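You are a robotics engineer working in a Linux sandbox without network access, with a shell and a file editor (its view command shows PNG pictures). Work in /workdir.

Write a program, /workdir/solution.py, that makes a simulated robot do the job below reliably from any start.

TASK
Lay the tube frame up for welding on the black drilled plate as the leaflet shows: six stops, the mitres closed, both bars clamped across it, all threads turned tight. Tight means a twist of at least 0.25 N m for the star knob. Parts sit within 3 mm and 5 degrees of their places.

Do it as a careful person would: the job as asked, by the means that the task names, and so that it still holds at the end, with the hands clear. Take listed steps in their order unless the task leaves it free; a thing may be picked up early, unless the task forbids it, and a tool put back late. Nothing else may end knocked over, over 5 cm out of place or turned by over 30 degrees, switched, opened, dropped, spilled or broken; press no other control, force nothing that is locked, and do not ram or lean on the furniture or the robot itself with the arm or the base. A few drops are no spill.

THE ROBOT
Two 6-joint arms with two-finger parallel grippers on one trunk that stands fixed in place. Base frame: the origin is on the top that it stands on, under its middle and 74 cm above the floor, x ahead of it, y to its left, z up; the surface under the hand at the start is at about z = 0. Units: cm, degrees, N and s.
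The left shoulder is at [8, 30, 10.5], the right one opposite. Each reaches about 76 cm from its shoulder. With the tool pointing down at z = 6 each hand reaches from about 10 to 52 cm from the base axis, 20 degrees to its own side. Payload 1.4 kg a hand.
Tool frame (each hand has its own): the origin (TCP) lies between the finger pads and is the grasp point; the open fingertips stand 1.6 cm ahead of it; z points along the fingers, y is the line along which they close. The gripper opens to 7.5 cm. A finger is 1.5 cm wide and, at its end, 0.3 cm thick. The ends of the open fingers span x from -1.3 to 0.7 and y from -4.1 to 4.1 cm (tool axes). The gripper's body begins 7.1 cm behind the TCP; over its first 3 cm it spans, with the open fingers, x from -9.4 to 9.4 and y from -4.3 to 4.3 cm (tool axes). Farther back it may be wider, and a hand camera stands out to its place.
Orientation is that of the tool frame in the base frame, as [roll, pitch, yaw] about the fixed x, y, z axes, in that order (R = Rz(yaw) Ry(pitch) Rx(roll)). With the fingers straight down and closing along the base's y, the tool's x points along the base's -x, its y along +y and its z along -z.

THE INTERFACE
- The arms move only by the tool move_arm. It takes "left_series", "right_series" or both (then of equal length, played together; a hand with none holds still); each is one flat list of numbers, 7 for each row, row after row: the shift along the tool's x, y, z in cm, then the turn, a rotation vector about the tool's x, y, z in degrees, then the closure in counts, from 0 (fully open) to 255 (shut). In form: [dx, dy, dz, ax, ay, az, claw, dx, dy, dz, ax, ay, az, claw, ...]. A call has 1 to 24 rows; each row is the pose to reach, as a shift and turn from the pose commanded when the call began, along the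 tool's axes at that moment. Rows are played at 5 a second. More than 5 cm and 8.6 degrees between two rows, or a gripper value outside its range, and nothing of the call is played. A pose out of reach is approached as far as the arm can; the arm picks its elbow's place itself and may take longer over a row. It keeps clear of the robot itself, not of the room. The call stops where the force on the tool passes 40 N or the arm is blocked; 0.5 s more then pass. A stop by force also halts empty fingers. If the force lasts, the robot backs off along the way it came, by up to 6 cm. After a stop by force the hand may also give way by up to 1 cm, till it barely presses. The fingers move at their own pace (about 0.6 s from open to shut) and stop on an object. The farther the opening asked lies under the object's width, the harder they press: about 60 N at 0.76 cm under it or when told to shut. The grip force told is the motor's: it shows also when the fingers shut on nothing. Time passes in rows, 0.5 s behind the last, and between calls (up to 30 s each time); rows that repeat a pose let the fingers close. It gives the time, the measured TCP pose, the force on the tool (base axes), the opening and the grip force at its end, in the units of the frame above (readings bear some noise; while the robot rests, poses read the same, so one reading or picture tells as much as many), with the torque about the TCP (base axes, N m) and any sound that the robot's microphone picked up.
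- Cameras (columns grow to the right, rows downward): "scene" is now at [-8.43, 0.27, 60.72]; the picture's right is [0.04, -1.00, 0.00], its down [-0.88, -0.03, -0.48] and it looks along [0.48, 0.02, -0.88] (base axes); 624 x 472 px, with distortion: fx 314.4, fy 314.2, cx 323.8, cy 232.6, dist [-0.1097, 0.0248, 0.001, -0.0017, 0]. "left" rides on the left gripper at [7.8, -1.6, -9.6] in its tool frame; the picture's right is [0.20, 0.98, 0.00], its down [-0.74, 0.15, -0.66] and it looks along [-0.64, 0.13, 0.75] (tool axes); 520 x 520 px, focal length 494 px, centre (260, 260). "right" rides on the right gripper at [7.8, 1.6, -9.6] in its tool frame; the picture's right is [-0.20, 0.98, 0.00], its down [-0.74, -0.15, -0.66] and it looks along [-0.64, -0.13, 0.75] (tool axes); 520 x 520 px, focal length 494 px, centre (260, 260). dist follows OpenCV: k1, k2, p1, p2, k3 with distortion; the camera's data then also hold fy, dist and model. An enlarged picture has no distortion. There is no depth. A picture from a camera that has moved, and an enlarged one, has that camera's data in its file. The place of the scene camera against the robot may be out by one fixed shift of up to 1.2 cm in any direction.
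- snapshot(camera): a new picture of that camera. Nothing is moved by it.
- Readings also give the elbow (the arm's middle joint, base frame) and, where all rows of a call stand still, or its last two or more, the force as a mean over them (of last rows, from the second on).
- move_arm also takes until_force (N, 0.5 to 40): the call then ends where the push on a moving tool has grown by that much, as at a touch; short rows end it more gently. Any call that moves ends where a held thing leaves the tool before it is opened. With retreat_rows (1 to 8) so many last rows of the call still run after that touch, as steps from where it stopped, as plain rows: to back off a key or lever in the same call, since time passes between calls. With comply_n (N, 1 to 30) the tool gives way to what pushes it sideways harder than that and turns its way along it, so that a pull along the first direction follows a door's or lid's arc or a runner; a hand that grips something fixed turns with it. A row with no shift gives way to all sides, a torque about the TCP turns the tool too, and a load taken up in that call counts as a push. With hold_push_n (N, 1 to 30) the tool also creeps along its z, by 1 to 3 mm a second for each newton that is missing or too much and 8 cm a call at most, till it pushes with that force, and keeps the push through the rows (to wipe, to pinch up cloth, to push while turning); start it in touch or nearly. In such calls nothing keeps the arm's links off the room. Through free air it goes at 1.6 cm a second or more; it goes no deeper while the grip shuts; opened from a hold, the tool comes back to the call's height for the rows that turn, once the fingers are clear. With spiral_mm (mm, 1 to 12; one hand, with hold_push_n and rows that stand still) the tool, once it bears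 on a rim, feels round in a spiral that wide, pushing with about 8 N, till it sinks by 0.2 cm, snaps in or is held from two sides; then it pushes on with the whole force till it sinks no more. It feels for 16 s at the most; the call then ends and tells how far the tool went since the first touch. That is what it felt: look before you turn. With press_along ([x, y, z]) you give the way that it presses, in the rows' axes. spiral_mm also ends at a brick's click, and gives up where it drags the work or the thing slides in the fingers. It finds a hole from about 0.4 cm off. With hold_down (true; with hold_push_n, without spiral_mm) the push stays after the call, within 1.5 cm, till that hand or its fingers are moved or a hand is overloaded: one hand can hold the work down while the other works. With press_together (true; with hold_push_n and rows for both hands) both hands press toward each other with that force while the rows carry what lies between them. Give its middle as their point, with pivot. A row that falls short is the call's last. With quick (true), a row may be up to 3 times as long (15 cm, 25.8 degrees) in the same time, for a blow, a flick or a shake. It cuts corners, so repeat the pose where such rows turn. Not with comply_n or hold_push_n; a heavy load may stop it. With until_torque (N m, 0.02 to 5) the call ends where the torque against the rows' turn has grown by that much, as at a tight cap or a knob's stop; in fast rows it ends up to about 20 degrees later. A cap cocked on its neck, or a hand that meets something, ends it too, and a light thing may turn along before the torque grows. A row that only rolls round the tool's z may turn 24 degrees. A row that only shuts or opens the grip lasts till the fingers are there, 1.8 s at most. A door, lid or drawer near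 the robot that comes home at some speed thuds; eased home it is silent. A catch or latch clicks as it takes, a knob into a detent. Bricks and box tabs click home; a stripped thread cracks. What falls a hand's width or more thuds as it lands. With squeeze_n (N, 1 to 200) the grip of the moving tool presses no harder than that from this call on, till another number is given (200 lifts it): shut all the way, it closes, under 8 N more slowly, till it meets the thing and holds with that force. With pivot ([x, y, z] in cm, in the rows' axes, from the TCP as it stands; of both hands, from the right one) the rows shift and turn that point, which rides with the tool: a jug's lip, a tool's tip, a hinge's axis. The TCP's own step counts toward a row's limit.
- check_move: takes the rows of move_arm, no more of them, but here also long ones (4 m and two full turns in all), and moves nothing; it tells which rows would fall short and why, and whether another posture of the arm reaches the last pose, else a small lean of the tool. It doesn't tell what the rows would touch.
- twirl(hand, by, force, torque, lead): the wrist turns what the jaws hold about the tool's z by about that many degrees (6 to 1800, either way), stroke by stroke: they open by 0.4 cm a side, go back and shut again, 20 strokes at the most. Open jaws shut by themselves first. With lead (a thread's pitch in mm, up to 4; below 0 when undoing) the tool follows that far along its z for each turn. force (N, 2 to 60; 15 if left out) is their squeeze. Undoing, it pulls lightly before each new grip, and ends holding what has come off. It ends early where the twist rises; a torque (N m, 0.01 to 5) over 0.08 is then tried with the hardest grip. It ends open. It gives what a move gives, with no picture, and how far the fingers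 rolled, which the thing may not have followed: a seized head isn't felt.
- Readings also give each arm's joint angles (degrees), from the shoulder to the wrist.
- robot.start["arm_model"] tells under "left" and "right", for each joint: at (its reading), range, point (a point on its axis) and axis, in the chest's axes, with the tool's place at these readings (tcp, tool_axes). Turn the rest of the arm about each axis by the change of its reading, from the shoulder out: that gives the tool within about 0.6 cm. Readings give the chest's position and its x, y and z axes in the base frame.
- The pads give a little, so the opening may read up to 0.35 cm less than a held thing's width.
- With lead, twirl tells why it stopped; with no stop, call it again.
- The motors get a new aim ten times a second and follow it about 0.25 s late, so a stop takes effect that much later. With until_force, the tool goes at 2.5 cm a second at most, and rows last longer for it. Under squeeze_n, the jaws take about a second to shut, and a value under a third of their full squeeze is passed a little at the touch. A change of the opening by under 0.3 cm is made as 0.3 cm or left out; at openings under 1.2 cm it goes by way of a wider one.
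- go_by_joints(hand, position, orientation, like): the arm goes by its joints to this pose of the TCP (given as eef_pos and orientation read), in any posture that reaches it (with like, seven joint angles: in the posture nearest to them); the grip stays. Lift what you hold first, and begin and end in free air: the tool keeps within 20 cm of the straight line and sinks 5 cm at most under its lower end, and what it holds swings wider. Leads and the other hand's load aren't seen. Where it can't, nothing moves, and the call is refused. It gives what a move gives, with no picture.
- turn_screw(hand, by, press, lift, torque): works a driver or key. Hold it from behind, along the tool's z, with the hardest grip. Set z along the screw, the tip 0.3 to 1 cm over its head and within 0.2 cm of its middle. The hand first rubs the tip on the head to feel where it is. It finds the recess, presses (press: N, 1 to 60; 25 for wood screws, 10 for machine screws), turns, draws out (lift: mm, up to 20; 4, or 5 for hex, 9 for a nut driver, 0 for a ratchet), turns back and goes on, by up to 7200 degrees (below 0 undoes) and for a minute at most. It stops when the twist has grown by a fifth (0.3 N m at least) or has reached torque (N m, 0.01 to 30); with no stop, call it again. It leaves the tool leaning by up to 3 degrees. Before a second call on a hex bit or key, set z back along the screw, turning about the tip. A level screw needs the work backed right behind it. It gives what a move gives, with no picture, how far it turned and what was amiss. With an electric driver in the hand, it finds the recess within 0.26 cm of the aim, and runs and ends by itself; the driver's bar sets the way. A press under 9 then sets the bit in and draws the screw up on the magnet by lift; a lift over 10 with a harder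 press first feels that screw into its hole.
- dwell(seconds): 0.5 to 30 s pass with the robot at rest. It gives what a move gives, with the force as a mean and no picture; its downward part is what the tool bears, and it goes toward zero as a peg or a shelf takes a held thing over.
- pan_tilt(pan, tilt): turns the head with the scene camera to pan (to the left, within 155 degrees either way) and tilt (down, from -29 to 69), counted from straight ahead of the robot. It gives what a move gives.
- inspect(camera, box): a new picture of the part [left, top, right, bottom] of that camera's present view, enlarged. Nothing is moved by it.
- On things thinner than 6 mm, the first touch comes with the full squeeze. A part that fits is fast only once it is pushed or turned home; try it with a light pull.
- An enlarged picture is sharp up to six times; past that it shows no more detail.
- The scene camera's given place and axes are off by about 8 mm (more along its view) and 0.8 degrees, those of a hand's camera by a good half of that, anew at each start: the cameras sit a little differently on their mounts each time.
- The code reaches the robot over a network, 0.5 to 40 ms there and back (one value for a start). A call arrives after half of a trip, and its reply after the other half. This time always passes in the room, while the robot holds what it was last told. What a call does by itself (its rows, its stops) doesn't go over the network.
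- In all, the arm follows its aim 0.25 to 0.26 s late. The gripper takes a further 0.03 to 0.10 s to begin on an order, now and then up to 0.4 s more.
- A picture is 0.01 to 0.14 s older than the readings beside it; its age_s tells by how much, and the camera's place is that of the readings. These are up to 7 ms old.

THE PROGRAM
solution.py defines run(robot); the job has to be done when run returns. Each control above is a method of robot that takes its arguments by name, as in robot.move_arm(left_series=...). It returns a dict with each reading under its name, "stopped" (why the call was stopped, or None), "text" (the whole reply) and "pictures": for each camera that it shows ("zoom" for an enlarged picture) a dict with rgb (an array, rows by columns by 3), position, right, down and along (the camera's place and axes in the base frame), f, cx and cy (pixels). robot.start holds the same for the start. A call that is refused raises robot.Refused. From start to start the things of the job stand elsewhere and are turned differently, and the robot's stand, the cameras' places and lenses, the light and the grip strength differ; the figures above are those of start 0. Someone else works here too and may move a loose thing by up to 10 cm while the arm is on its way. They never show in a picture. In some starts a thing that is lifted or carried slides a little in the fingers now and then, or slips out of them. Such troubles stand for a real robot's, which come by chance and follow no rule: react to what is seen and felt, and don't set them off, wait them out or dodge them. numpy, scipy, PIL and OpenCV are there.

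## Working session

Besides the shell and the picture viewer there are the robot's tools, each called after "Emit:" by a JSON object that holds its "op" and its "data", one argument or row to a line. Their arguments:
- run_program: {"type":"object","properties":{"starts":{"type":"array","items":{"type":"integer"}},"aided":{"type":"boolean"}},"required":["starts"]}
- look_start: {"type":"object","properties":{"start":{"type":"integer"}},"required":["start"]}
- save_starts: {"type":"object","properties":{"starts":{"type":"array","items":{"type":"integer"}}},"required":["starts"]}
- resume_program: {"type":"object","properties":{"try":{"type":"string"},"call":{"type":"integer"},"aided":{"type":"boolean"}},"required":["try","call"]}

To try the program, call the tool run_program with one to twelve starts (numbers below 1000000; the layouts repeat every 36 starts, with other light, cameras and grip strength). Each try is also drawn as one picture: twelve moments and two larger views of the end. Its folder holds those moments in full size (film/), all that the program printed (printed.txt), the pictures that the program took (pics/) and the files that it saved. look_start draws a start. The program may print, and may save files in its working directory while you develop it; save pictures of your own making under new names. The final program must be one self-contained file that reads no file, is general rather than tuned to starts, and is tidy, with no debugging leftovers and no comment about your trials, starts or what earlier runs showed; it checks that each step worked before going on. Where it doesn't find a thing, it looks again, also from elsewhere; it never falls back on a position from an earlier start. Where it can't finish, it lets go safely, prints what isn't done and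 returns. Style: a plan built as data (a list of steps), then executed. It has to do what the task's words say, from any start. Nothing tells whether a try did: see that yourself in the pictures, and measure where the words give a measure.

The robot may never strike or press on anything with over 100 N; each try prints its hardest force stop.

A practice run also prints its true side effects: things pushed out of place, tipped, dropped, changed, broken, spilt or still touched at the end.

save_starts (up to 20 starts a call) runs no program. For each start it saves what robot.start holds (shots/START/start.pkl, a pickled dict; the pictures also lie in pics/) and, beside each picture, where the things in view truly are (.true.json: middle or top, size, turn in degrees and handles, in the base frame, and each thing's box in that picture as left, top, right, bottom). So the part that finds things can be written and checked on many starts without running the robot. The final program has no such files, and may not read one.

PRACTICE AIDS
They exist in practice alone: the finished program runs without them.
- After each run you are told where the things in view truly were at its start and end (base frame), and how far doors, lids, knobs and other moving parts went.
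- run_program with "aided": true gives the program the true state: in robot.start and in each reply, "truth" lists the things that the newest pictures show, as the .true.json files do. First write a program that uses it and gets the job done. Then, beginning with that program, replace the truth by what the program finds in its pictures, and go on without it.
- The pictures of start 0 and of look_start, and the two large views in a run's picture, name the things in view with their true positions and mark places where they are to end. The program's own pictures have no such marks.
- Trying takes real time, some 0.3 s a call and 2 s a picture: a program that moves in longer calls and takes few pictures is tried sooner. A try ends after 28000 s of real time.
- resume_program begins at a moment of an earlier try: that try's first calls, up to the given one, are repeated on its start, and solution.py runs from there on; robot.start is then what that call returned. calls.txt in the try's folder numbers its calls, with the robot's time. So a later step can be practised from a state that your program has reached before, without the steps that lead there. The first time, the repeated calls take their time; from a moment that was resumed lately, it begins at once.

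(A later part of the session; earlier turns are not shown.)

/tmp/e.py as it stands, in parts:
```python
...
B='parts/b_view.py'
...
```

```bash
cd /workdir/runs/054_start249; n=$(grep -n "STEP 5" trace.txt | head -1 | cut -d: -f1); tail -n +$n trace.txt | grep -v "^\[[0-9]*\] \(truth\|feel\|head\|pano\|STEP\)" | cut -c1-220 | head -80
```

```text
[252] carry long tube left 0 9.36 [ 2.98 30.95 -0.02] [-7.45  0.    4.5 ] [  4.  13. 112.  44.  -1.  -4.] [-56.  19.  92.  58.  -7. -35.] 5.30
[260] refind long t m0.77 s0.95 c0.89 v0.66 #42 [ 0.28  0.07 -0.06]
[260] sized long t m0.77 s0.95 c0.89 v0.66 0.75 (np.float64(0.76), 0.86, np.float64(0.54)) (np.float64(0.8), 0.94, np.float64(0.29))
[261] TEXT check_move ['every row is in reach']
[264] refind long t m0.79 s0.98 c0.90 v0.65 #43 [ 0.05 -0.01 -0.04]
[264] sized long t m0.79 s0.98 c0.90 v0.65 0.75 (np.float64(0.76), 0.86, np.float64(0.52)) (np.float64(0.84), 0.95, np.float64(0.29))
[264] miss [-0.13  0.12 -0.06]
[265] grip 2.46 54.80
[266] TEXT move_arm ['stopped in row 6 (left hand): the held thing left the tool; the commanded pose is now the measured one']
[266] SETBACK the left arm was stopped: stopped in row 6 (left hand): the held thing left the tool; the commanded pose is now the measured one 
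[292] sized long t m0.84 s0.91 c0.92 v1.00 0.83 (np.float64(0.76), 0.88, np.float64(0.48)) (np.float64(0.82), 0.95, np.float64(0.4))
[292] sized short  m0.79 s0.84 c0.86 v1.00 0.90 (np.float64(0.75), 0.68, np.float64(0.75)) (np.float64(0.59), 0.56, np.float64(0.67))
[292] stock [('clamp ', 30.1, -47.7, 0.7, 0, 1.0), ('clamp ', 31.0, -35.4, 0.6, 0, 1.0), ('blue b', 29.6, -25.5, 1.4, 0, 0.8), ('star k', 44.0, -34.9, 1.4, 0, 0.95), ('short ', 47.1, 48.5, 1.2, 0, 0.93), ('star k', 11.7,
[292] carry long tube left 0 9.48 [ 2.63 24.29 -0.01] [-7.45  0.    4.5 ] [ -8.  13. 112.  44.   1.   6.] [-56.  19.  92.  58.  -7. -35.] 5.30
[297] refind long t m0.74 s0.93 c0.89 v0.65 #51 [ 0.1   0.04 -0.03]
[297] sized long t m0.74 s0.93 c0.89 v0.65 0.75 (np.float64(0.69), 0.86, np.float64(0.52)) (np.float64(0.68), 0.94, np.float64(0.29))
[298] TEXT check_move ['every row is in reach']
[301] refind long t m0.74 s0.92 c0.89 v0.64 #52 [ 0.15 -0.02 -0.13]
[301] sized long t m0.74 s0.92 c0.89 v0.64 0.75 (np.float64(0.72), 0.86, np.float64(0.5)) (np.float64(0.8), 0.94, np.float64(0.29))
[301] miss [-0.2  -0.05  1.56]
[304] refind long t m0.75 s0.93 c0.89 v0.64 #53 [ 0.03  0.01 -0.02]
[304] sized long t m0.75 s0.93 c0.89 v0.64 0.75 (np.float64(0.73), 0.86, np.float64(0.52)) (np.float64(0.8), 0.94, np.float64(0.29))
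[304] miss [-0.11  0.04  1.58]
[307] refind long t m0.78 s0.98 c0.89 v0.63 #54 [-0.03  0.02 -0.01]
[307] sized long t m0.78 s0.98 c0.89 v0.63 0.75 (np.float64(0.78), 0.86, np.float64(0.52)) (np.float64(0.79), 0.94, np.float64(0.29))
[307] miss [ 0.   -0.12  1.6 ]
[308] SETBACK the fingers do not get round the long tube 
[331] sized short  m0.80 s0.85 c0.86 v1.00 0.88 (np.float64(0.74), 0.67, np.float64(0.75)) (np.float64(0.54), 0.57, np.float64(0.6))
[331] sized long t m0.80 s0.90 c0.92 v1.00 0.77 (np.float64(0.76), 0.88, np.float64(0.48)) (np.float64(0.8), 0.95, np.float64(0.33))
[331] stock [('clamp ', 30.1, -47.7, 0.7, 0, 1.0), ('clamp ', 31.0, -35.4, 0.6, 0, 1.0), ('blue b', 29.6, -25.5, 1.4, 0, 0.8), ('short ', 47.1, 48.5, 1.1, 1, 0.97), ('star k', 44.1, -35.0, 1.3, 0, 0.95), ('star k', 11.7,
[331] carry long tube left None 62.19 [ 2.75 25.43  2.69] [-22.99   9.12   1.02] [ -4.  19. 102.  63.  -1.   5.] [-116.    6.  140.   53.   51.   24.] 5.30
[336] refind long t m0.40 s0.61 c0.99 v0.53 #62 [-0.32  0.36 -0.01]
[336] sized long t m0.40 s0.61 c0.99 v0.53 0.50 (np.float64(0.42), 0.98, np.float64(0.5)) (np.float64(0.62), 0.99, np.float64(0.32))
[336] otherwise long t m0.67 s0.85 c0.99 v0.65 #63 86.54 [-1.45  0.34  0.57]
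[336] carry long tube left None 49.08 [ 1.29 25.77  3.2 ] [-12.89  44.69   1.02] [-4. 28. 90. 72.  1.  5.] [ 23.  33. 107.  81.  40.  52.] 5.30
[339] refind long t m0.62 s0.83 c0.99 v0.60 #64 [ 0.06 -0.07  0.13]
[339] sized long t m0.62 s0.83 c0.99 v0.60 0.67 (np.float64(0.77), 0.99, np.float64(0.83)) (np.float64(0.72), 0.98, np.float64(0.6))
[340] TEXT check_move ['every row is in reach']
[343] refind long t m0.42 s0.60 c0.99 v0.60 #65 [ 0.16 -0.02 -0.05]
[343] sized long t m0.42 s0.60 c0.99 v0.60 0.54 (np.float64(0.61), 0.99, np.float64(0.79)) (np.float64(0.42), 0.98, np.float64(0.44))
[343] otherwise long t m0.53 s0.78 c0.99 v0.56 #66 92.22 [-0.13 -0.   -0.65]
[343] carry long tube left None 49.20 [ 1.13 28.2   2.77] [13.58 30.94  1.02] [ -6.  -4. 126.  41.   4.   6.] [ 25.  33. 101.  37. -59.  -9.] 5.30
[347] refind long t m0.55 s0.79 c0.99 v0.60 #67 [0.42 0.08 0.03]
[347] sized long t m0.55 s0.79 c0.99 v0.60 0.54 (np.float64(0.73), 0.98, np.float64(0.6)) (np.float64(0.67), 0.99, np.float64(0.5))
[347] otherwise long t m0.62 s0.97 c0.99 v0.47 #68 97.38 [-3.89 -0.12  0.98]
[347] carry long tube left None 46.58 [-2.69 28.07  3.87] [-14.13  45.41   1.02] [ -9.   3. 117.  54.   7.   6.] [ 82.  21. 123.  64. -50. -36.] 5.30
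[350] refind long t m0.59 s0.91 c0.99 v0.49 #69 [-0.17 -0.14  0.23]
[350] sized long t m0.59 s0.91 c0.99 v0.49 0.50 (np.float64(0.8), 0.98, np.float64(0.33)) (np.float64(0.67), 0.97, np.float64(0.51))
[351] TEXT check_move ['every row is in reach']
[354] refind long t m0.49 s0.64 c0.99 v0.51 #70 [-0.68 -0.09  0.09]
[354] sized long t m0.49 s0.64 c0.99 v0.51 0.75 (np.float64(0.62), 0.98, np.float64(0.8)) (np.float64(0.33), 0.97, np.float64(0.5))
[354] otherwise long t m0.61 s0.94 c0.99 v0.49 #71 87.61 [ 3.09  0.65 -2.5 ]
[354] SETBACK no long tube is found that can be brought to its place 
[377] sized long t m0.82 s0.91 c0.92 v1.00 0.79 (np.float64(0.78), 0.88, np.float64(0.48)) (np.float64(0.8), 0.95, np.float64(0.31))
[377] stock [('clamp ', 30.1, -47.7, 0.7, 0, 1.0), ('clamp ', 31.0, -35.4, 0.5, 1, 1.0), ('blue b', 29.6, -25.5, 1.4, 0, 0.8), ('short ', 47.1, 48.5, 1.1, 1, 1.0), ('star k', 44.2, -35.0, 1.2, 0, 0.91), ('star k', 11.7, 
[377] carry long tube left None 70.55 [ 2.77 25.42  2.71] [-22.97   6.12   1.02] [ -5.  13. 110.  62.  -1.   6.] [-114.    6.  141.   52.   51.   22.] 5.30
[382] refind long t m0.42 s0.63 c0.99 v0.60 #79 [-0.31  0.35 -0.  ]
[382] sized long t m0.42 s0.63 c0.99 v0.60 0.50 (np.float64(0.55), 0.98, np.float64(0.5)) (np.float64(0.65), 0.99, np.float64(0.35))
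[382] otherwise long t m0.57 s0.91 c0.99 v0.41 #80 89.69 [-4.4  -1.97  0.64]
[382] carry long tube left 0 12.74 [ 2.64 24.29 -0.01] [-7.45  0.    4.5 ] [-10.  -0. 127.  32.   2.   7.] [-51.   9. 106.  48. -14. -39.] 5.30
[385] refind long t m0.64 s0.93 c0.72 v0.47 #81 [ 0.17  0.04 -0.02]
[385] sized long t m0.64 s0.93 c0.72 v0.47 0.75 (np.float64(0.92), 0.68, np.float64(0.75)) (np.float64(0.75), 0.5, np.float64(0.5))
[386] TEXT check_move ['every row is in reach']
[389] refind long t m0.69 s0.96 c0.72 v0.58 #82 [ 0.05  0.02 -0.04]
[389] sized long t m0.69 s0.96 c0.72 v0.58 0.75 (np.float64(0.96), 0.68, np.float64(0.75)) (np.float64(0.93), 0.5, np.float64(0.5))
[389] miss [-0.16 -0.11  1.49]
[392] refind long t m0.66 s0.92 c0.72 v0.58 #83 [ 0.   -0.01 -0.01]
[392] sized long t m0.66 s0.92 c0.72 v0.58 0.75 (np.float64(0.91), 0.68, np.float64(0.75)) (np.float64(0.93), 0.5, np.float64(0.5))
[392] miss [-0.17  0.    1.48]
[395] refind long t m0.67 s0.94 c0.72 v0.56 #84 [-0.17 -0.03  0.02]
[395] sized long t m0.67 s0.94 c0.72 v0.56 0.75 (np.float64(0.93), 0.68, np.float64(0.75)) (np.float64(0.93), 0.5, np.float64(0.5))
[395] miss [ 0.11 -0.01  1.45]
[396] SETBACK the fingers do not get round the long tube 
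[420] sized long t m0.81 s0.90 c0.92 v1.00 0.81 (np.float64(0.79), 0.88, np.float64(0.52)) (np.float64(0.81), 0.96, np.float64(0.33))
[420] sized short  m0.78 s0.85 c0.86 v1.00 0.83 (np.float64(0.75), 0.68, np.float64(0.75)) (np.float64(0.53), 0.56, np.float64(0.54))
[420] stock [('clamp ', 30.1, -47.8, 0.7, 0, 1.0), ('clamp ', 31.1, -35.4, 0.5, 1, 1.0), ('blue b', 29.6, -25.5, 1.4, 0, 0.8), ('short ', 47.2, 48.6, 1.0, 1, 0.99), ('star k', 44.2, -35.1, 1.1, 0, 0.97), ('star k', 11.7,
[420] SETBACK no long tube is found that can be brought to its place 
[440] sized short  m0.81 s0.85 c0.86 v1.00 0.90 (np.float64(0.73), 0.68, np.float64(0.75)) (np.float64(0.53), 0.56, np.float64(0.6))
[440] sized long t m0.79 s0.89 c0.92 v1.00 0.77 (np.float64(0.76), 0.88, np.float64(0.5)) (np.float64(0.82), 0.95, np.float64(0.33))
[440] stock [('clamp ', 30.1, -47.7, 0.7, 0, 1.0), ('clamp ', 31.1, -35.4, 0.5, 1, 1.0), ('blue b', 29.6, -25.5, 1.4, 0, 0.8), ('star k', 44.3, -35.1, 1.0, 0, 0.96), ('short ', 47.2, 48.6, 1.0, 1, 0.96), ('star k', 11.7,
```

```bash
cd /workdir/runs/054_start233; n=$(grep -n "SETBACK" trace.txt | head -1 | cut -d: -f1); tail -n +$((n-8)) trace.txt | grep -v "^\[[0-9]*\] \(feel\|head\|pano\|STEP\)" | cut -c1-330 | head -70
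```

```text
[147] measure stop p m0.84 s0.89 c0.97 v0.77 #17 [-0.02 -0.02  0.13  0.02 -0.11  0.  ]
[147] carry stop pin right 1 9.38 [ 13.78 -15.81   0.01] [-10.   10.    2.3] [-5. 22. 95. 38. -7. -7.] [ 55.  -5. 120.  49. -22. -49.] 5.20
[150] refind stop p m0.85 s0.96 c0.94 v0.57 #18 [-0.1   0.08  0.11]
[151] TEXT check_move ['every row is in reach']
[154] refind stop p m0.84 s0.97 c0.94 v0.50 #19 [ 0.01  0.05 -0.02]
[154] miss [ 0.02 -0.05 -0.12]
[155] grip 2.29 56.00
[156] TEXT move_arm ['stopped in row 6 (right hand): the held thing left the tool; the commanded pose is now the measured one']
[156] SETBACK the right arm was stopped: stopped in row 6 (right hand): the held thing left the tool; the commanded pose is now the measured one 
[179] sized short  m0.76 s0.85 c0.87 v1.00 0.79 (np.float64(0.55), 0.51, np.float64(0.5)) (np.float64(0.58), 0.57, np.float64(0.42))
[179] stock [('blue b', 30.1, -45.1, 1.6, 1, 0.86), ('clamp ', 5.7, -44.5, 0.7, 0, 0.75), ('star k', 44.9, -57.8, 1.4, 0, 0.97), ('long t', 36.9, 12.2, 1.2, 1, 0.91), ('long t', 29.8, 4.1, 1.1, 0, 0.89), ('short ', 34.7, 19.1, 1.2, 0, 0.85), ('star k', 25.9, -38.3, 1.5, 0, 0.74), ('stop p', 43.3, -37.4, 1.2, 90, 0.61), ('stop p'
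[179] truth [('stop p', 42.9, -38.1, 1.2, -84.0, 90), ('stop p', 34.5, -4.0, 5.0, -91.0, 0), ('stop p', 18.3, -21.5, 2.7, 23.0, 0), ('stop p', 34.5, -34.0, 5.0, 74.0, 0), ('stop p', 49.7, -30.5, 1.2, 115.0, 90), ('stop p', 24.5, -29.0, 5.0, -43.0, 0), ('long m', 30.0, 3.9, 1.3, -171.0, 0), ('long m', 37.2, 11.9, 1.3, 3.0, 0), ('
[179] carry stop pin right 1 10.99 [-16.17  -2.46   0.01] [-10.   10.    2.3] [ 26. -18. 135.  64.  -2. -38.] [ 41.   6. 108.  66.  -2. -68.] 5.20
[184] refind stop p m0.91 s0.91 c0.96 v1.00 #24 [-0.03  0.01  0.16]
[185] TEXT check_move ['every row is in reach']
[188] refind stop p m0.91 s0.91 c0.97 v1.00 #25 [-0.01 -0.01 -0.04]
[188] miss [-0.07 -0.09 -0.13]
[189] grip 2.29 55.90
[192] holes True [ 0.04  0.   -0.01 -0.02 -0.03  0.09]
[192] load stop p m0.87 s0.93 c0.97 v0.73 #26 [-0.1  -0.01  0.07 -0.7  -0.26  0.01]
[194] holes True [ 0.02  0.02  0.01 -0.05 -0.03 -0.  ]
[194] load stop p m0.83 s0.89 c0.97 v0.70 #27 [-0.01  0.   -0.01 -0.03  0.24 -0.02]
[194] aim [-0.01 -0.1  -0.1 ] [-0.07 -0.1  -0.03 -0.02  0.18 -0.03]
[195] enter [-0.01  0.03 -0.02] [1.1, 0.0, 0.0]
[196] down [-0.05  0.02  0.02] [1.2, 1.4, 5.0]
[200] measure stop p m0.88 s0.93 c0.97 v0.76 #28 [-0.07  0.04  0.15 -0.5  -0.31  0.  ]
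[200] carry stop pin right None 41.95 [  5.91 -18.79   1.2 ] [-11.   42.6   1.2] [-17.  30.  91.  60.  -3. -68.] [70. 60. 39. 65. 24. 60.] 7.50
[204] refind stop p m0.65 s0.86 c0.90 v0.26 #29 [-0.13  0.15  0.03]
[205] TEXT check_move ['every row is in reach']
[208] refind stop p m0.00 s0.00 c0.50 v0.00 #30 [0. 0. 0.]
[208] miss [-0.   -0.02 -0.07]
[209] grip 5.34 56.00
[214] holes False [ 0.  0.  0.  0.  0. -0.]
[214] load stop p m0.85 s0.90 c0.98 v0.73 #31 [-0.81 -0.01  0.26  0.35 30.07 -0.07]
[218] carry stop pin left 3 17.79 [-11.   42.6   1.2] [10.  10.   2.3] [-70.  -7. 147.  52.  25. -71.] [-31.  48.  64.  40. -59. -60.] 5.20
[228] refind stop p m0.93 s0.93 c0.98 v1.00 #32 [-0.36  0.73  0.11]
[229] TEXT check_move ['every row is in reach']
[232] refind stop p m1.00 s1.00 c0.98 v1.00 #33 [ 0.03 -0.09  0.04]
[232] miss [-0.01 -0.22 -0.12]
[233] grip 2.29 55.60
[237] holes False [ 0.  0. -0.  0.  0. -0.]
[237] load stop p m0.87 s0.92 c0.97 v0.75 #34 [-0.    0.03  0.01 -0.27  0.21  0.47]
[239] holes False [ 0.  0. -0. -0. -0. -0.]
[239] load stop p m0.93 s0.98 c0.97 v0.75 #35 [-0.01  0.    0.01  0.03 -0.26 -0.23]
[239] aim [-0.01  0.02 -0.08] [-0.01  0.05 -0.19  0.16 -0.07 -0.16]
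[240] enter [-0.01 -0.    0.15] [-0.1, 0.3, 0.3]
[241] down [-0.04  0.02 -0.06] [-0.3, 0.8, 1.1]
[245] measure stop p m0.49 s0.91 c0.50 v0.28 #36 [-0.03  0.03  0.03 -0.28 -0.01  0.  ]
[245] SETBACK no stop pin is found that can be brought to its place 
[268] sized short  m0.81 s0.89 c0.87 v1.00 0.83 (np.float64(0.57), 0.51, np.float64(0.5)) (np.float64(0.57), 0.57, np.float64(0.42))
[268] stock [('blue b', 30.0, -45.1, 1.7, 1, 0.93), ('clamp ', 5.7, -44.5, 0.7, 0, 0.75), ('star k', 44.9, -57.9, 1.3, 0, 1.0), ('long t', 36.9, 12.2, 1.1, 1, 0.92), ('short ', 41.4, 30.8, 1.3, 2, 0.9), ('long t', 29.8, 4.1, 1.1, 0, 0.88), ('short ', 34.8, 19.1, 1.2, 0, 0.84), ('star k', 25.9, -38.3, 1.5, 0, 0.74), ('stop p', 49
[268] truth [('stop p', 44.5, -9.0, 5.0, 110.0, 0), ('stop p', 34.5, -4.0, 5.0, -91.0, 0), ('stop p', 24.5, -9.0, 5.0, 8.0, 0), ('stop p', 34.5, -34.0, 5.0, 74.0, 0), ('stop p', 49.7, -30.5, 1.2, 115.0, 90), ('stop p', 24.5, -29.0, 5.0, -43.0, 0), ('long m', 30.0, 3.9, 1.3, -171.0, 0), ('long m', 37.2, 11.9, 1.3, 3.0, 0), ('shor
[273] search left [12.45 -2.23  0.  ] [] {'stop pin': 1}
[275] search left [-25.45  -8.35   0.  ] [] {'stop pin': 1}
[280] search right [-19.06 -50.     0.  ] [] {'stop pin': 1}
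[282] search right [ 24.5  -12.83   0.  ] [] {'stop pin': 1}
[285] search right [-19.16  61.9    0.  ] [] {'stop pin': 1}
[287] search right [14.2  27.55  0.  ] [] {'stop pin': 1}
[289] search right [-0.62 17.74  0.  ] [] {'stop pin': 1}
[292] search right [ 20.57 -54.27   0.  ] [] {'stop pin': 1}
[294] search right [ -4.35 -28.11  -0.  ] [] {'stop pin': 1}
[297] search right [36.26 58.71  0.  ] [] {'stop pin': 1}
[300] search right [-42.48 -46.65   0.  ] [] {'stop pin': 1}
[303] search right [15.26  9.02  0.  ] [('stop pin', [15.2, -11.4, 1.2], 0.86)] {}
[303] SETBACK no stop pin is found that can be brought to its place 
[325] sized short  m0.78 s0.86 c0.86 v1.00 0.81 (np.float64(0.54), 0.51, np.float64(0.5)) (np.float64(0.55), 0.56, np.float64(0.44))
[325] stock [('blue b', 30.0, -45.0, 1.8, 1, 0.93), ('clamp ', 5.7, -44.5, 0.7, 0, 0.75), ('star k', 44.8, -57.7, 1.5, 0, 0.98), ('long t', 37.0, 12.2, 1.1, 1, 0.95), ('long t', 29.8, 4.1, 1.1, 0, 0.88), ('short ', 41.4, 30.8, 1.3, 2, 0.87), ('short ', 34.8, 19.1, 1.1, 0, 0.82), ('star k', 25.9, -38.3, 1.5, 0, 0.74), ('clamp ', 
[325] truth [('stop p', 44.5, -9.0, 5.0, 110.0, 0), ('stop p', 34.5, -4.0, 5.0, -91.0, 0), ('stop p', 24.5, -9.0, 5.0, 8.0, 0), ('stop p', 34.5, -34.0, 5.0, 74.0, 0), ('stop p', 49.7, -30.5, 1.2, 115.0, 90), ('stop p', 24.5, -29.0, 5.0, -43.0, 0), ('long m', 30.0, 3.9, 1.3, -171.0, 0), ('long m', 37.2, 11.9, 1.3, 3.0, 0), ('shor
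[329] search left [ 2.96 10.74  0.  ] [('stop pin', [15.3, -11.5, 1.2], 0.76)] {}
[329] SETBACK no stop pin is found that can be brought to its place 
```

```bash
cd /workdir/runs/054_start271; n=$(grep -n "^\[733\]" trace.txt | head -1 | cut -d: -f1); tail -n +$n trace.txt | grep -v "^\[[0-9]*\] \(truth\|feel\|TEXT\)" | cut -c1-250 | head -60; grep -n "blocked" trace.txt | cut -c1-120 | head -8; grep -c "blocked" trace.txt; ls tr | grep pano
```

```text
[733] head stop p m0.85 s0.94 c0.98 v0.62 #208 4 [-0.03 -0.02  0.08 -0.16 -0.51  0.  ]
[734] head stop p m0.92 s0.95 c0.97 v0.85 #209 1 [-0.09  0.01  0.23  0.05 -0.87  0.  ]
[735] head stop p m0.85 s0.96 c0.93 v0.54 #210 2 [-0.02  0.02  0.11 -0.44 -0.6   0.  ]
[736] head stop p m0.84 s0.90 c0.97 v0.73 #211 0 [-0.06  0.05  0.15 -0.46 -0.73  0.  ]
[737] head stop p m0.81 s0.91 c0.90 v0.55 #212 3 [-0.02 -0.02  0.13  0.12 -0.61  0.  ]
[738] head stop p m0.91 s0.99 c0.98 v0.67 #213 5 [-0.06  0.05  0.12  0.11 -0.71  0.  ]
[740] head long t m0.53 s1.00 c0.98 v0.18 #214 #215 0 [-0.09 -0.15 -0.   -0.02  0.    0.02]
[742] head long t m0.51 s1.00 c0.99 v0.14 #216 #217 1 [ 0.08 -0.13 -0.    0.01 -0.   -0.07]
[743] head short  m0.62 s0.96 c0.99 v0.48 #218 1 [ 0.12  0.1  -0.   -0.01 -0.   -0.29]
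[744] head short  m0.64 s0.99 c0.97 v0.48 #219 0 [-0.22  0.19 -0.    0.02 -0.    0.72]
[745] head clamp  m0.94 s1.00 c0.95 v0.73 #220 1 [-0.09  0.05  0.   -0.06 -0.03  0.27]
[745] stock [('blue b', 29.6, -34.9, 1.9, 1, 1.0), ('star k', 26.3, -61.8, 1.0, 0, 0.97), ('star k', 53.3, -35.8, 1.1, 0, 0.96)] {'clamp bar': 1}
[745] pano 221
[745] STEP 11 lay the bars across 1192.70 1207.10
[749] search left [12.81  1.94  0.  ] [] {'clamp bar': 1}
[751] search left [-27.56 -37.97   0.  ] [] {'clamp bar': 1}
[761] search right [-18.9   41.21   0.  ] [] {'clamp bar': 1}
[764] search right [  0.17 -11.09   0.  ] [] {'clamp bar': 1}
[767] search right [-27.7  -65.62   0.  ] [] {'clamp bar': 1}
[770] search right [ 4.83 12.99  0.  ] [] {'clamp bar': 1}
[772] search right [ 16.89 -29.08   0.  ] [] {'clamp bar': 1}
[780] search left [39.32 39.73  0.  ] [] {'clamp bar': 1}
[782] search left [-21.67  -0.52   0.  ] [] {'clamp bar': 1}
[785] search left [ 8.8  59.14  0.  ] [] {'clamp bar': 1}
[792] search right [ 30.63 -29.42   0.  ] [] {'clamp bar': 1}
[794] search right [ 10.35 -64.07   0.  ] [] {'clamp bar': 1}
[796] search right [24.71  0.47 -0.  ] [] {'clamp bar': 1}
[798] search right [-27.63  32.56   0.  ] [] {'clamp bar': 1}
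[801] search right [ -8.87 -44.64   0.  ] [] {'clamp bar': 1}
[809] search left [-27.1  -17.94   0.  ] [] {'clamp bar': 1}
[809] SETBACK no clamp bar is found that can be brought to its place 
[828] head stop p m0.85 s0.94 c0.98 v0.63 #222 4 [-0.04 -0.02  0.08 -0.16 -0.54  0.  ]
[829] head stop p m0.92 s0.95 c0.97 v0.85 #223 1 [-0.1  -0.    0.25  0.06 -0.89  0.  ]
[830] head stop p m0.86 s0.97 c0.93 v0.54 #224 2 [-0.02  0.01  0.11 -0.47 -0.64  0.  ]
[831] head stop p m0.88 s0.93 c0.97 v0.74 #225 0 [-0.06  0.04  0.15 -0.44 -0.74  0.  ]
[832] head stop p m0.82 s0.93 c0.90 v0.55 #226 3 [-0.02 -0.02  0.13  0.12 -0.54  0.  ]
[833] head stop p m0.91 s0.99 c0.98 v0.67 #227 5 [-0.06  0.05  0.09  0.1  -0.6   0.  ]
[835] head long t m0.51 s0.92 c0.83 v0.22 #228 #229 0 [-0.09 -0.15 -0.   -0.02  0.    0.  ]
[837] head long t m0.47 s0.87 c0.85 v0.19 #230 #231 1 [ 0.06 -0.12 -0.    0.01 -0.   -0.03]
[838] head short  m0.62 s0.96 c0.99 v0.47 #232 1 [ 0.12  0.1   0.   -0.01 -0.   -0.28]
[839] head short  m0.61 s0.94 c0.97 v0.48 #233 0 [-0.19  0.19 -0.    0.02 -0.    0.77]
[840] head clamp  m0.94 s1.00 c0.95 v0.73 #234 1 [-0.09  0.05  0.   -0.05 -0.02  0.26]
[840] stock [('blue b', 29.6, -34.9, 2.0, 1, 1.0), ('star k', 26.4, -61.9, 0.9, 0, 0.96), ('star k', 53.4, -35.8, 1.0, 0, 0.94)] {'clamp bar': 1}
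[840] pano 235
[840] STEP 11 lay the bars across 1469.70 1453.90
[844] search left [16.17  3.91  0.  ] [] {'clamp bar': 1}
[846] search left [-18.98 -32.25   0.  ] [] {'clamp bar': 1}
[852] search right [-34.58 -46.37   0.  ] [] {'clamp bar': 1}
[857] search right [-28.79  38.2    0.  ] [] {'clamp bar': 1}
[860] search right [ 17.82 -31.31   0.  ] [] {'clamp bar': 1}
[863] search right [-13.43  14.17   0.  ] [] {'clamp bar': 1}
[865] search right [-47.16  42.75   0.  ] [] {'clamp bar': 1}
[868] search right [22.69 36.19  0.  ] [] {'clamp bar': 1}
[871] search right [  4.13 -52.09   0.  ] [] {'clamp bar': 1}
[874] search right [ 18.74 -10.12   0.  ] [] {'clamp bar': 1}
[877] search right [-5.5  26.25  0.  ] [] {'clamp bar': 1}
[880] search right [-11.5  -13.09   0.  ] [] {'clamp bar': 1}
[887] search left [50.23 55.78  0.  ] [] {'clamp bar': 1}
[890] search left [-24.03 -13.04   0.  ] [] {'clamp bar': 1}
[893] search left [ 8.2  64.42  0.  ] [] {'clamp bar': 1}
13:[58] TEXT move_arm ['stops so far: 1', 'stopped in row 14 (right hand): the arm was blocked; the commanded pose is no
52:[109] TEXT move_arm ['stops so far: 2', 'stopped in row 4 (right hand): the arm was blocked; the commanded pose is no
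126:[164] TEXT move_arm ['stops so far: 3', 'stopped in row 7 (right hand): the arm was blocked; the commanded pose is n
128:[166] TEXT move_arm ['stops so far: 4', 'stopped in row 14 (right hand): the arm was blocked; the commanded pose is 
138:[181] TEXT move_arm ['stops so far: 5', 'stopped in row 4 (right hand): the arm was blocked; the commanded pose is n
162:[208] TEXT move_arm ['stops so far: 6', 'stopped in row 4 (right hand): the arm was blocked; the commanded pose is n
164:[210] TEXT move_arm ['stops so far: 7', 'stopped in row 24 (right hand): the arm was blocked; the commanded pose is 
476:[438] TEXT move_arm ['stops so far: 8', 'stopped in row 4 (right hand): the arm was blocked; the commanded pose is n
33
pano001.jpg
pano002.jpg
pano004.jpg
pano020.jpg
pano025.jpg
pano221.jpg
pano235.jpg
pano249.jpg
pano263.jpg
pano277.jpg
pano291.jpg
pano305.jpg
pano319.jpg
```

```bash
cd /workdir/dev; cat parts/h_grips.py
```

```text
# ---------------------------------------------------------------- choosing grips

HOVER = 4.8
PICK_GAPS = (1.4, 0.85, 0.55, 0.35)
RELEASE_GAP = 0.4
RELAY_COST = 30.0
DRAG_COST = 50.0
STOP_HEIGHT = 3.2
DIP = 5.0
WINDING_STEP = 7.2
TUBE_TOP = PLATE_TOP + 2.5
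BAR_TOP = TUBE_TOP + 1.4
SLOTS = {
    PIN: [flat_pose(x, y, PLATE_TOP - PIN_SHANK, 0) for x, y in ((-10, -10), (-10, 10), (10, -10), (10, 10), (0, -15), (0, 15))],
    LONG_TUBE: [flat_pose(7.45 * sign, 0, PLATE_TOP, 90 * sign) for sign in (-1, 1)],
    SHORT_TUBE: [flat_pose(0, 12.45 * sign, PLATE_TOP, 90 + 90 * sign) for sign in (-1, 1)],
    BAR: [flat_pose(*stud, TUBE_TOP, 0) for stud in STUDS],
    KNOB: [flat_pose(*stud, BAR_TOP, 0) for stud in STUDS],
}


class Handling:
    """The ways to hold a kind of part: tool poses in its frame with their costs, and the turns that leave it the same."""

    def __init__(self, width, entry, spins, styles, skews=(4, 8)):
        self.width, self.entry, self.skews = width, entry, skews
        self.spins = hinge(2, np.arange(spins) * 360 / spins)
        self.grips, self.costs = (np.array(column) for column in zip(*styles))


def tip_drop(lean):
    """How far the lowest corner of a leaning finger lies under the TCP."""
    lean = math.radians(lean)
    return FINGER_TIP * math.cos(lean) + max(0.7 * math.sin(lean), -0.5 * math.sin(lean))


def beam_styles(kind, offsets, yaws):
    return [(tool_pose((offset, 0, clear + tip_drop(lean)), yaw, lean), (lean / 25) ** 2 + (offset / 2.4) ** 2 + 2 * clear)
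            for offset in offsets for yaw in yaws for lean in (-25, -12, 0, 10, 20, 30, 40) for clear in (0.3, 0.4 * kind.size[2])]


def flank_styles(kind, offsets):
    """Grips by the top and the bottom, for a beam that has fallen on its side."""
    flanks = [nudge_about(pose(kind.middle), roll * np.eye(6)[3]) for roll in (-90, 90)]
    bottom = (kind.size[2] - kind.size[1]) / 2
    return [(flank @ tool_pose((offset, 0, bottom + 1.2 + tip_drop(lean)), yaw, lean), 5 + (lean / 25) ** 2 + (offset / 2.4) ** 2)
            for flank in flanks for offset in offsets for yaw in (0, 180) for lean in (-20, 0, 25)]


def round_styles(leans, lows):
    return [(tool_pose((0, 0, low + tip_drop(lean)), 0, lean), (lean / 25) ** 2 + 2 * (lean < -20) + 1.5 * (low - lows[0]))
            for lean in leans for low in lows]


def lying_styles():
    """Grips with the fingertips, which keep off the table beside a lying pin: across its head, or by its two ends."""
    styles = [(hinge(0, side, PIN.middle) @ tool_pose(0.85 * Z, 0), 6.0) for side in (-90, 90)]
    for lean in (-118, -110, -100, -90, -75, -60, -52, -46, -42, 58, 63, 70, 80, 90, 105, 120, 132):
        slant = lean - math.copysign(90, lean)
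        back = (tip_drop(slant) - 0.9) / math.cos(math.radians(slant))
        styles += [(tool_pose(level * Z, 0, lean) @ pose(-back * Z), cost) for level, cost in ((4.0, 5.0), (2.5, 10.0))]
    return styles


def rim_styles():
    """Grips across the head of a star knob that has fallen over, from all round."""
    return [(tool_pose(1.85 * Z, 0, lean) @ pose(-back * Z), 5 + back) for lean in range(45, 330, 10) for back in (0.4, 1.15)]


HANDLING = {
    PIN: Handling(2.4, 2.8, 24, round_styles((-40, -25, -12, 0, 12, 25, 33, 40, 50, 60), (2.6, 3.4, 4.2)) + lying_styles(),
                  skews=(12, 24, 33)),
    LONG_TUBE: Handling(2.5, 3.8, 1, beam_styles(LONG_TUBE, (-9, -6, -4, -2, 0, 2, 4, 6, 9), (0, 180))
                        + flank_styles(LONG_TUBE, (-6, -3, 0, 3, 6))),
    SHORT_TUBE: Handling(2.5, 3.8, 1, beam_styles(SHORT_TUBE, (-4.2, -3.6, -3, 0, 3, 3.6, 4.2), (0, 180))
                         + flank_styles(SHORT_TUBE, (-4, 0, 4))),
    BAR: Handling(2.6, 3.0, 2, beam_styles(BAR, (-6.5, -4, -2, 0, 2, 4, 6.5), (0,)) + flank_styles(BAR, (-4, 0, 4))),
    KNOB: Handling(3.9, 1.6, 24, round_styles((-25, -12, 0, 12, 25, 33, 40), (0.7, 1.5)) + rim_styles()),
}


def span(kind, grips):
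    """The width between the pads, for tool poses in the part's frame."""
    return np.where(np.abs(grips[..., 2, 1]) > 0.7, kind.size[2], HANDLING[kind].width)


@dataclass
class Reach:
    """For each style of grip, how an arm best holds a part in one place: the cost, the tool pose and the opening."""
    cost: np.ndarray
    tool: np.ndarray
    opening: np.ndarray


@dataclass
class Carry:
    cost: float
    arm: Arm
    part: Part
    style: int
    grasp: np.ndarray
    opening: float
    slot: np.ndarray
    release: np.ndarray
    number: int = None
    setbacks: int = 0


@dataclass
class Drag:
    cost: float
    arm: Arm
    part: Part
    grasp: np.ndarray
    opening: float
    route: np.ndarray


def way_out(tools):
    """The direction nearest to straight up in which the open fingers slide off a part."""
    across = tools[..., :3, 1]
    return unit(Z - across * across[..., 2:])


def raised(tools, height):
    tools = tools.copy()
    tools[..., :3, 3] += height * way_out(tools)
    return tools


def over_table(tools, slant):
    """Whether the fingertips, the rails and the camera keep over the table, and the fingers' line slants by no more."""
    corners = np.array([(0.7, 0, FINGER_TIP), (-0.5, 0, FINGER_TIP), (-9.4, 0, -4.3), (9.6, 0, -9.2)])
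    return (carried(tools, corners)[..., 2].min(-1) > 0.1) & (np.abs(tools[..., 2, 1]) < math.sin(math.radians(slant)))


def strain(arm, tools, straight):
    """Cost of the postures for these poses, from which the hand must rise straight by so much and then to a hover."""
    room = joint_room(arm.joints_at(tools)) - 2
    able = room > 0
    if able.any():
        room[able] = np.minimum(room[able], joint_room(arm.joints_at(raised(tools[able], straight))) - 1)
        room[able] *= joint_room(arm.joints_near(raised(tools[able], HOVER + 0.5))) > 0
    return np.where(room > 0, 12 / (np.abs(room) + 3), np.inf)


def winding_path(arm, tool, axis):
    """Postures in which the hand turns clockwise from a pose about an upright axis, half a turn at most.

    Far out it leans a little, to leave the wrist room.
    """
    tools = pose(axis) @ hinge(2, np.arange(25) * -WINDING_STEP) @ pose(-axis) @ tool
    path = arm.joints_near(tools, 3.0, np.arange(0.5, 5.1, 0.5))
    return path[np.minimum.accumulate(joint_room(path)) > 2]


def finger_room(opening, solids, tools):
    """The room that the hand has to spare in these poses, among solids and over the table."""
    skin = hand_skin(opening, 0.45)
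    points = carried(tools, skin)
    extra = 0.5 * (skin[:, 2] < -4)
    return np.minimum((distance_to(solids, points) - extra).min(1), (points[..., 2] - extra).min(1) * 2) - 0.15


def crowding(bench, arm, tools, opening):
    """Cost of how near the arm comes to tall things and to itself, in these poses and over them."""
    far = np.min([arm.clearances(arm.joints_near(raised(tools, height)), bench.tall_solids(arm), opening)
                  for height in (0, HOVER)], 0)
    least = far.min(1)
    return np.where((far[:, 0] > 0.2) & (least > -1.2), 5 * ramp(least, 4, 1) + 12 * ramp(least, 1.5, -1.2), np.inf)


def misgivings(bench, tools):
    """Cost of how near these poses are to ones that have not worked out."""
    apart = [((step_of(inverse(failed) @ tools) / np.repeat([1.5, 15], 3)) ** 2).sum(-1) for failed in bench.failures]
    return sum(6 * np.exp(-square / 2) + 10 * np.exp(-square * 8) for square in apart)


def reach_for(bench, arm, kind, frame, gaps, without=(), styles=True, skew=0.0):
    """How the arm can hold a part that lies in this frame, with one of these gaps beside each finger.

    With skew the hand leans sideways by so many degrees, and tips the part as it shuts.
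    """
    handling = HANDLING[kind]
    tools = frame @ handling.spins @ nudge_about(pose(1.6 * kind.middle), skew * np.eye(6)[3]) @ handling.grips[:, None]
    widths = np.broadcast_to(span(kind, handling.grips)[:, None] + abs(skew) / 20, tools.shape[:2])
    cost, opening = np.full(widths.shape, np.inf), np.zeros(widths.shape)
    able = np.reshape(styles, (-1, 1)) & over_table(tools, 58 if kind.oblong else 38)
    cost[able] = strain(arm, tools[able], handling.entry if on_plate(frame[:3, 3]) else 1.5) + 10 * tools[able][:, 2, 1] ** 2
    for width in np.unique(widths[np.isfinite(cost)]):
        able = np.isfinite(cost) & (widths == width)
        near = [planes for planes in bench.solids(without) if distance_to([planes], apply(frame, kind.skin)).min() < 15]
        spaces = np.minimum(gaps, (FULL_OPENING - width) / 2)
        rooms = np.array([in_batches(partial(finger_room, width + 2 * space, near), tools[able], 25) for space in spaces])
        costs = np.where(rooms > 0, 0.5 / (np.abs(rooms) + 0.05) + 1.5 / spaces[:, None], np.inf)
        cost[able] += costs.min(0) + 4 * abs(skew) / max(handling.skews)
        opening[able] = width + 2 * spaces[costs.argmin(0)]
    able = np.isfinite(cost)
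    if able.any():
        cost[able] += crowding(bench, arm, tools[able], np.median(opening[able])) + misgivings(bench, tools[able])
    if on_plate(frame[:3, 3]):
        holes = carried(inverse(tools @ camera_seat(arm.side)), bench.empty_holes())
        slopes = holes[..., :2] / np.abs(holes[..., 2:])
        cost += 6 / (1 + ((np.abs(slopes[..., 0]) < 0.45) & (np.abs(slopes[..., 1] - 0.13) < 0.33)).sum(-1))
    if kind is KNOB and frame[2, 3] > TUBE_TOP:
        steps = np.array([len(winding_path(arm, tool, frame[:3, 3])) for tool in raised(tools[able], 0.6)])
        cost[able] += np.where(steps > 10, (25 - steps) / 2, np.inf)
    best = np.arange(len(cost)), cost.argmin(1)
    return Reach(cost[best], tools[best], opening[best])


def pick_reach(bench, arm, part):
    """A part that is in hand already can only be held as it is; one in a tight spot or far out may be taken askew."""
    carry, handling = bench.carry, HANDLING[part.kind]
    count = len(handling.grips)
    if carry and carry.part is part:
        cost = np.where((np.arange(count) == carry.style) & (arm is carry.arm), 0.0, np.inf)
        return Reach(cost, np.tile(carry.grasp, (count, 1, 1)), np.full(count, carry.opening))
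    reach = reach_for(bench, arm, part.kind, part.frame, PICK_GAPS, [part])
    if part.tilt < 45 and not on_plate(part.middle) and reach.cost.min() > 9:
        for skew in np.outer((-1, 1), handling.skews).ravel():
            other = reach_for(bench, arm, part.kind, part.frame, PICK_GAPS, [part], -handling.grips[:, 2, 2] > 0.8, skew)
            better = other.cost < reach.cost
            for mine, theirs in zip(vars(reach).values(), vars(other).values()):
                mine[better] = theirs[better]
    return reach


def place_reach(bench, arm, kind, slot, parts, styles=True):
    """Parts that lie in the slot already are no obstacles.

    A knob goes onto its stud from an upright hand, a beam from one whose camera looks down on it.
    """
    gone = [part for part in parts if overlap(part, Part(kind, slot))]
    if kind is not PIN and on_plate(slot[:3, 3]):
        upright, forward_lean = -HANDLING[kind].grips[:, 2, 2], -HANDLING[kind].grips[:, 2, 0]
        styles = styles & (upright > 0.999 if kind is KNOB else forward_lean < 0.4)
    return reach_for(bench, arm, kind, slot, (RELEASE_GAP,), gone, styles)


def carry_of(arm, part, pick, place):
    cost = pick.cost + place.cost + HANDLING[part.kind].costs
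    style = cost.argmin()
    slot = place.tool[style] @ inverse(HANDLING[part.kind].grips[style])
    return Carry(cost[style], arm, part, style, pick.tool[style], pick.opening[style], slot, place.tool[style])


def spare_holes(bench):
    return [pose(hole - PIN_SHANK * Z) for hole in bench.empty_holes()
            if all(norm((hole - slot[:3, 3])[:2]) > 1 for slot in SLOTS[PIN])]


def rests_for(part):
    """How a part is turned when it is put by: upright, or as near as one grip gets it, to fall the rest of the way."""
    kind = part.kind
    if kind.oblong:
        turns = hinge(0, (-90, -35, 35, 90) if part.tilt > 55 else (0,))
    else:
        turns = hinge(1, [90] if kind is PIN else [0] + [tilt for tilt in (18, 55, 90, 100, 180) if -10 < part.tilt - tilt < 100])
    lifts = -carried(turns, kind.edges[:, :3] - kind.middle)[..., 2].min(1) + 0.3 * (kind.oblong and part.tilt > 55)
    return np.array([pose(lift * Z) for lift in lifts]) @ turns @ pose(-kind.middle)


def spots_for(bench, part, shunned):
    """Frames in which a part may be put by for a new grip: on the free table, and for a pin in a spare hole."""
    kind = part.kind
    yaws = np.arange(0, 360 if part.tilt > 45 else 180 if kind is BAR else 1 if kind is KNOB else 360, 20.0)
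    places = apply(bench.base, level_grid((6, -56), (56, 57), 0, 1 / 3).reshape(-1, 3))
    solids = bench.solids([part]) + bench.parked_solids() + [planes - (0, 0, 0, 5) for planes in shunned]
    places = places[(distance_to(solids, places) > 4) & (np.abs(places[:, 1]) < 48)]
    frames = np.array([pose(place) for place in places])[:, None, None] @ hinge(2, yaws)[:, None] @ rests_for(part)
    frames = frames.reshape(-1, 4, 4)
    spine = np.outer(np.linspace(-0.5, 0.5, 9), kind.size * (X if kind.oblong else Z)) + kind.middle
    room = distance_to(solids, carried(frames, spine)).min(1) - kind.size[1] / 2
    frames, costs = frames[room > 1.5], 6 / room[room > 1.5] + 6 * (frames[room > 1.5, 2, 2] < 0.99)
    if kind is PIN and not shunned and not (bench.carry and bench.carry.setbacks > 3):
        frames, costs = np.concatenate([frames, spare_holes(bench)]), np.append(costs, np.zeros(len(spare_holes(bench))))
    return frames, costs + misgivings(bench, frames)


def rough_costs(arm, kind, frames, style_costs):
    """What it costs at best to reach each of the frames with one of the cheapest styles, things around aside."""
    handling = HANDLING[kind]
    spins = handling.spins[::max(1, len(handling.spins) // 8)]
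    costs, tries = np.full(len(frames), np.inf), np.zeros(len(frames))
    for style in np.argsort(style_costs)[:np.isfinite(style_costs).sum()]:
        tools = frames[:, None] @ spins @ handling.grips[style]
        able = over_table(tools, 58 if kind.oblong else 6) & (tries < 10)[:, None]
        cost = np.full(able.shape, np.inf)
        cost[able] = strain(arm, tools[able], 1.5)
        costs, tries = np.minimum(costs, cost.min(1) + style_costs[style]), tries + able.any(1)
    return costs


def remoteness(kind, frames):
    """Stands in for the cost of getting a part into a slot from frames in which no grip will do it."""
    tilts = angle_between(frames[..., :3, 2], Z)
    return 60 + tilts * (tilts > (135 if kind is PIN else 45)) / 2 + np.linalg.norm(frames[..., :2, 3] - (-20, 0), axis=-1) / 2


def plan_relay(bench, part, picks, places, limit=np.inf, shunned=()):
    """A carry to a spot, well off the shunned solids, from which the rest of the part's way costs less than limit."""
    kind, own = part.kind, HANDLING[part.kind].costs
    ends = {arm: own + np.min([place.cost for (other, _), place in places.items() if other is arm], 0) for arm in picks}
    if kind is PIN and part.tilt > 45:
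        for arm, hole in product(picks, spare_holes(bench)[::2]):
            ends[arm] = np.minimum(ends[arm], own + 15 + place_reach(bench, arm, kind, hole, [part], own > 4.5).cost)
    frames, costs = spots_for(bench, part, shunned)
    there = np.min([rough_costs(arm, kind, frames, pick.cost + own) for arm, pick in picks.items()], 0)
    onward = np.min([remoteness(kind, frames), *(rough_costs(arm, kind, frames, ends[arm]) for arm in picks)], 0)
    rough = np.where(onward < limit, costs + there + onward, np.inf)
    options = []
    for spot in np.argsort(rough)[:30]:
        if np.isinf(rough[spot]) or sum(carry.cost < 60 for carry in options) >= 3:
            break
        carry = min((carry_of(arm, part, pick, place_reach(bench, arm, kind, frames[spot], [part], np.isfinite(pick.cost)))
                     for arm, pick in picks.items()), key=lambda carry: carry.cost)
        if np.isfinite(carry.cost):
            rest = min(remoteness(kind, frames[spot]),
                       *((reach_for(bench, arm, kind, frames[spot], PICK_GAPS, [part]).cost + ends[arm]).min() for arm in picks))
            carry.cost += costs[spot] + rest
            options += [carry] * bool(rest < limit)
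    return min(options, key=lambda carry: carry.cost, default=None)


def open_slots(bench, kind):
    return {number: slot for number, slot in enumerate(SLOTS[kind]) if (kind, number) not in bench.placed}


def picks_of(bench, part):
    return {arm: pick_reach(bench, arm, part) for arm in bench.arms.values()}


def places_of(bench, kind, parts):
    return {(arm, number): place_reach(bench, arm, kind, slot, parts)
            for arm in bench.arms.values() for number, slot in open_slots(bench, kind).items()}


def plan_carry(bench, kind):
    """The next carry of a part of this kind: into an open slot where one grip does it, else to a spot between, if any."""
    if bench.carry and bench.carry.part.kind is not kind:
        return plan_aside(bench, bench.carry.part, kind)
    parts = [bench.carry.part] if bench.carry else [part for part in bench.loose if part.kind is kind]
    numbers = [number for number, slot in open_slots(bench, kind).items()
               if bench.carry or not any(overlap(Part(kind, slot), other) for other in bench.loose if other.kind is not kind)]
    places = places_of(bench, kind, parts)
    picks = {part: picks_of(bench, part) for part in parts}
    direct = [[min((carry_of(arm, part, pick, places[arm, number]) for arm, pick in picks[part].items()),
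                   key=lambda carry: carry.cost) for number in numbers] for part in parts]
    for carry in (carry for row in direct for carry in row):
        blocked = any(overlap(other, Part(kind, carry.slot)) for other in bench.loose if other is not carry.part)
        if blocked or bench.carry and bench.carry.setbacks >= 2:
            carry.cost = np.inf
    costs = np.array([[min(carry.cost, RELAY_COST) for carry in row] for row in direct]).reshape(len(parts), len(numbers))
    for row, column in sorted(zip(*linear_sum_assignment(costs)), key=lambda pair: costs[pair]):
        part, carry = parts[row], direct[row][column]
        if min(pick.cost.min() for pick in picks[part].values()) > DRAG_COST:
            continue
        carry.number = numbers[column]
        limit = min(carry.cost - 8, np.inf if bench.carry else remoteness(kind, part.frame) - 2)
        relay = plan_relay(bench, part, picks[part], places, limit) if carry.cost >= RELAY_COST else None
        if relay and relay.cost < carry.cost + 10:
            return relay
        if np.isfinite(carry.cost):
            return carry
    return None


def claimed(bench, kind):
    """The solids of the loose parts of a kind, and of its open slots."""
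    parts = [part for part in bench.loose if part.kind is kind] + [Part(kind, slot) for slot in open_slots(bench, kind).values()]
    return solids_of(parts)


def plan_aside(bench, part, kind):
    """A carry that takes a part out of the way of another kind."""
    return plan_relay(bench, part, picks_of(bench, part), places_of(bench, part.kind, [part]), shunned=claimed(bench, kind))


def plan_clearing(bench, kind):
    """A carry that takes away the nearest of the parts that hem in those of this kind, if any."""
    gaps = {part: distance_to(claimed(bench, kind), apply(part.frame, part.kind.skin)).min()
            for part in bench.loose if part.kind in KIT and part.kind is not kind and not bench.carry}
    carries = (plan_aside(bench, part, kind) for part in sorted(gaps, key=gaps.get) if gaps[part] < 4.5)
    return next(filter(None, carries), None)


def plan_drags(bench, arm, part):
    """Pinches anywhere on a part, however askew, with motions round the arm's foot that drag it into the open."""
    kind, others = part.kind, bench.solids([part])
    skin, axis = apply(part.frame, kind.skin), part.frame[:3, 0 if kind.oblong else 2]
    spots = part.middle + np.outer((-0.3, 0, 0.3), axis) * kind.size.max()
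    spots[:, 2] = np.maximum(spots[:, 2] - 1.2, skin[:, 2].min() + 0.4)
    tools = np.array([tool_pose(spot, yaw, lean) @ pose(-FINGER_TIP * Z)
                      for spot in spots for yaw in range(0, 360, 10) for lean in (-20, -8, 0, 20, 40)])
    costs = strain(arm, tools, 1.5) + misgivings(bench, tools) + 10 * np.abs(tools[:, :3, 1] @ axis)
    tools, costs = tools[np.isfinite(costs)], costs[np.isfinite(costs)]
    feet = {side: apply(bench.base, arm_foot(side)) for side in SIDES}
    foot, outward, shares = feet[arm.side], (part.middle - feet[arm.side]) * (1, 1, 0), np.linspace(0.2, 1, 5)
    routes = np.array([[pose(foot + 0.3 * Z) @ hinge(2, math.degrees(arc * share / norm(outward)))
                        @ pose(unit(outward) * out * share ** 3 - foot) for share in shares]
                       for arc in (-12, -8, -4, 0, 4, 8, 12) for out in (-6, 0, 5, 8) if arc or out])
    rooms = distance_to(others, carried(routes, skin)).min(2)
    radii = np.linalg.norm(carried(routes[:, -1], part.middle[None]) - list(feet.values()), axis=2).min(1)
    tolls = np.where(rooms.min(1) > 0.1, 8 / np.maximum(rooms[:, -1], 0.1) + 3 * np.abs(radii - np.clip(radii, 18, 42)), np.inf)
    for opening in (4.2, 5.4, 6.6) * bool(len(tools)):
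        room = in_batches(partial(finger_room, opening, others + part.solids), tools, 25)
        totals = costs + crowding(bench, arm, tools, opening) + np.where(room > -0.1, 0.5 / (np.abs(room + 0.1) + 0.1), np.inf)
        for best, route in product(np.argsort(totals)[:3], np.argsort(tolls)[:6]):
            poses = routes[route] @ tools[best]
            if finger_room(opening - 2, others, poses).min() > -0.1:
                cost = totals[best] + tolls[route] + strain(arm, poses, 1.5).max()
                yield Drag(cost, arm, part, tools[best], opening, routes[route])
```

```bash
cd /workdir/dev; python3 - <<'EOF'
import cv2,numpy as np,glob
a=sorted(glob.glob('/workdir/runs/054_start249/tr/pano*.jpg')); b=sorted(glob.glob('/workdir/runs/054_start233/tr/pano*.jpg')); c=sorted(glob.glob('/workdir/runs/054_start271/tr/pano*.jpg'))
print(a,b[:4],c)
A=cv2.imread(a[2]); B=cv2.imread(b[3]); C=cv2.imread(c[-1]); print(A.shape)
cv2.imwrite('/tmp/m.png',np.vstack([np.hstack([A[250:950,300:1000],B[250:950,900:1600]]),np.hstack([C[250:950,700:1400],cv2.resize(np.hstack([cv2.imread(f'/workdir/runs/054_start249/tr/{n:03d}.jpg') for n in (51,53)]),(700,700))])]))
EOF
```

```text
['/workdir/runs/054_start249/tr/pano001.jpg', '/workdir/runs/054_start249/tr/pano002.jpg', '/workdir/runs/054_start249/tr/pano050.jpg', '/workdir/runs/054_start249/tr/pano061.jpg', '/workdir/runs/054_start249/tr/pano078.jpg', '/workdir/runs/054_start249/tr/pano091.jpg', '/workdir/runs/054_start249/tr/pano098.jpg', '/workdir/runs/054_start249/tr/pano109.jpg', '/workdir/runs/054_start249/tr/pano120.jpg', '/workdir/runs/054_start249/tr/pano137.jpg', '/workdir/runs/054_start249/tr/pano150.jpg', '/workdir/runs/054_start249/tr/pano161.jpg', '/workdir/runs/054_start249/tr/pano175.jpg'] ['/workdir/runs/054_start233/tr/pano001.jpg',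 '/workdir/runs/054_start233/tr/pano002.jpg', '/workdir/runs/054_start233/tr/pano023.jpg', '/workdir/runs/054_start233/tr/pano042.jpg'] ['/workdir/runs/054_start271/tr/pano001.jpg', '/workdir/runs/054_start271/tr/pano002.jpg', '/workdir/runs/054_start271/tr/pano004.jpg', '/workdir/runs/054_start271/tr/pano020.jpg', '/workdir/runs/054_start271/tr/pano025.jpg', '/workdir/runs/054_start271/tr/pano221.jpg', '/workdir/runs/054_start271/tr/pano235.jpg', '/workdir/runs/054_start271/tr/pano249.jpg', '/workdir/runs/054_start271/tr/pano263.jpg', '/workdir/runs/054_start271/tr/pano277.jpg', '/workdir/runs/054_start271/tr/pano291.jpg', '/workdir/runs/054_start271/tr/pano305.jpg', '/workdir/runs/054_start271/tr/pano319.jpg']
(1461, 2149, 3)
```

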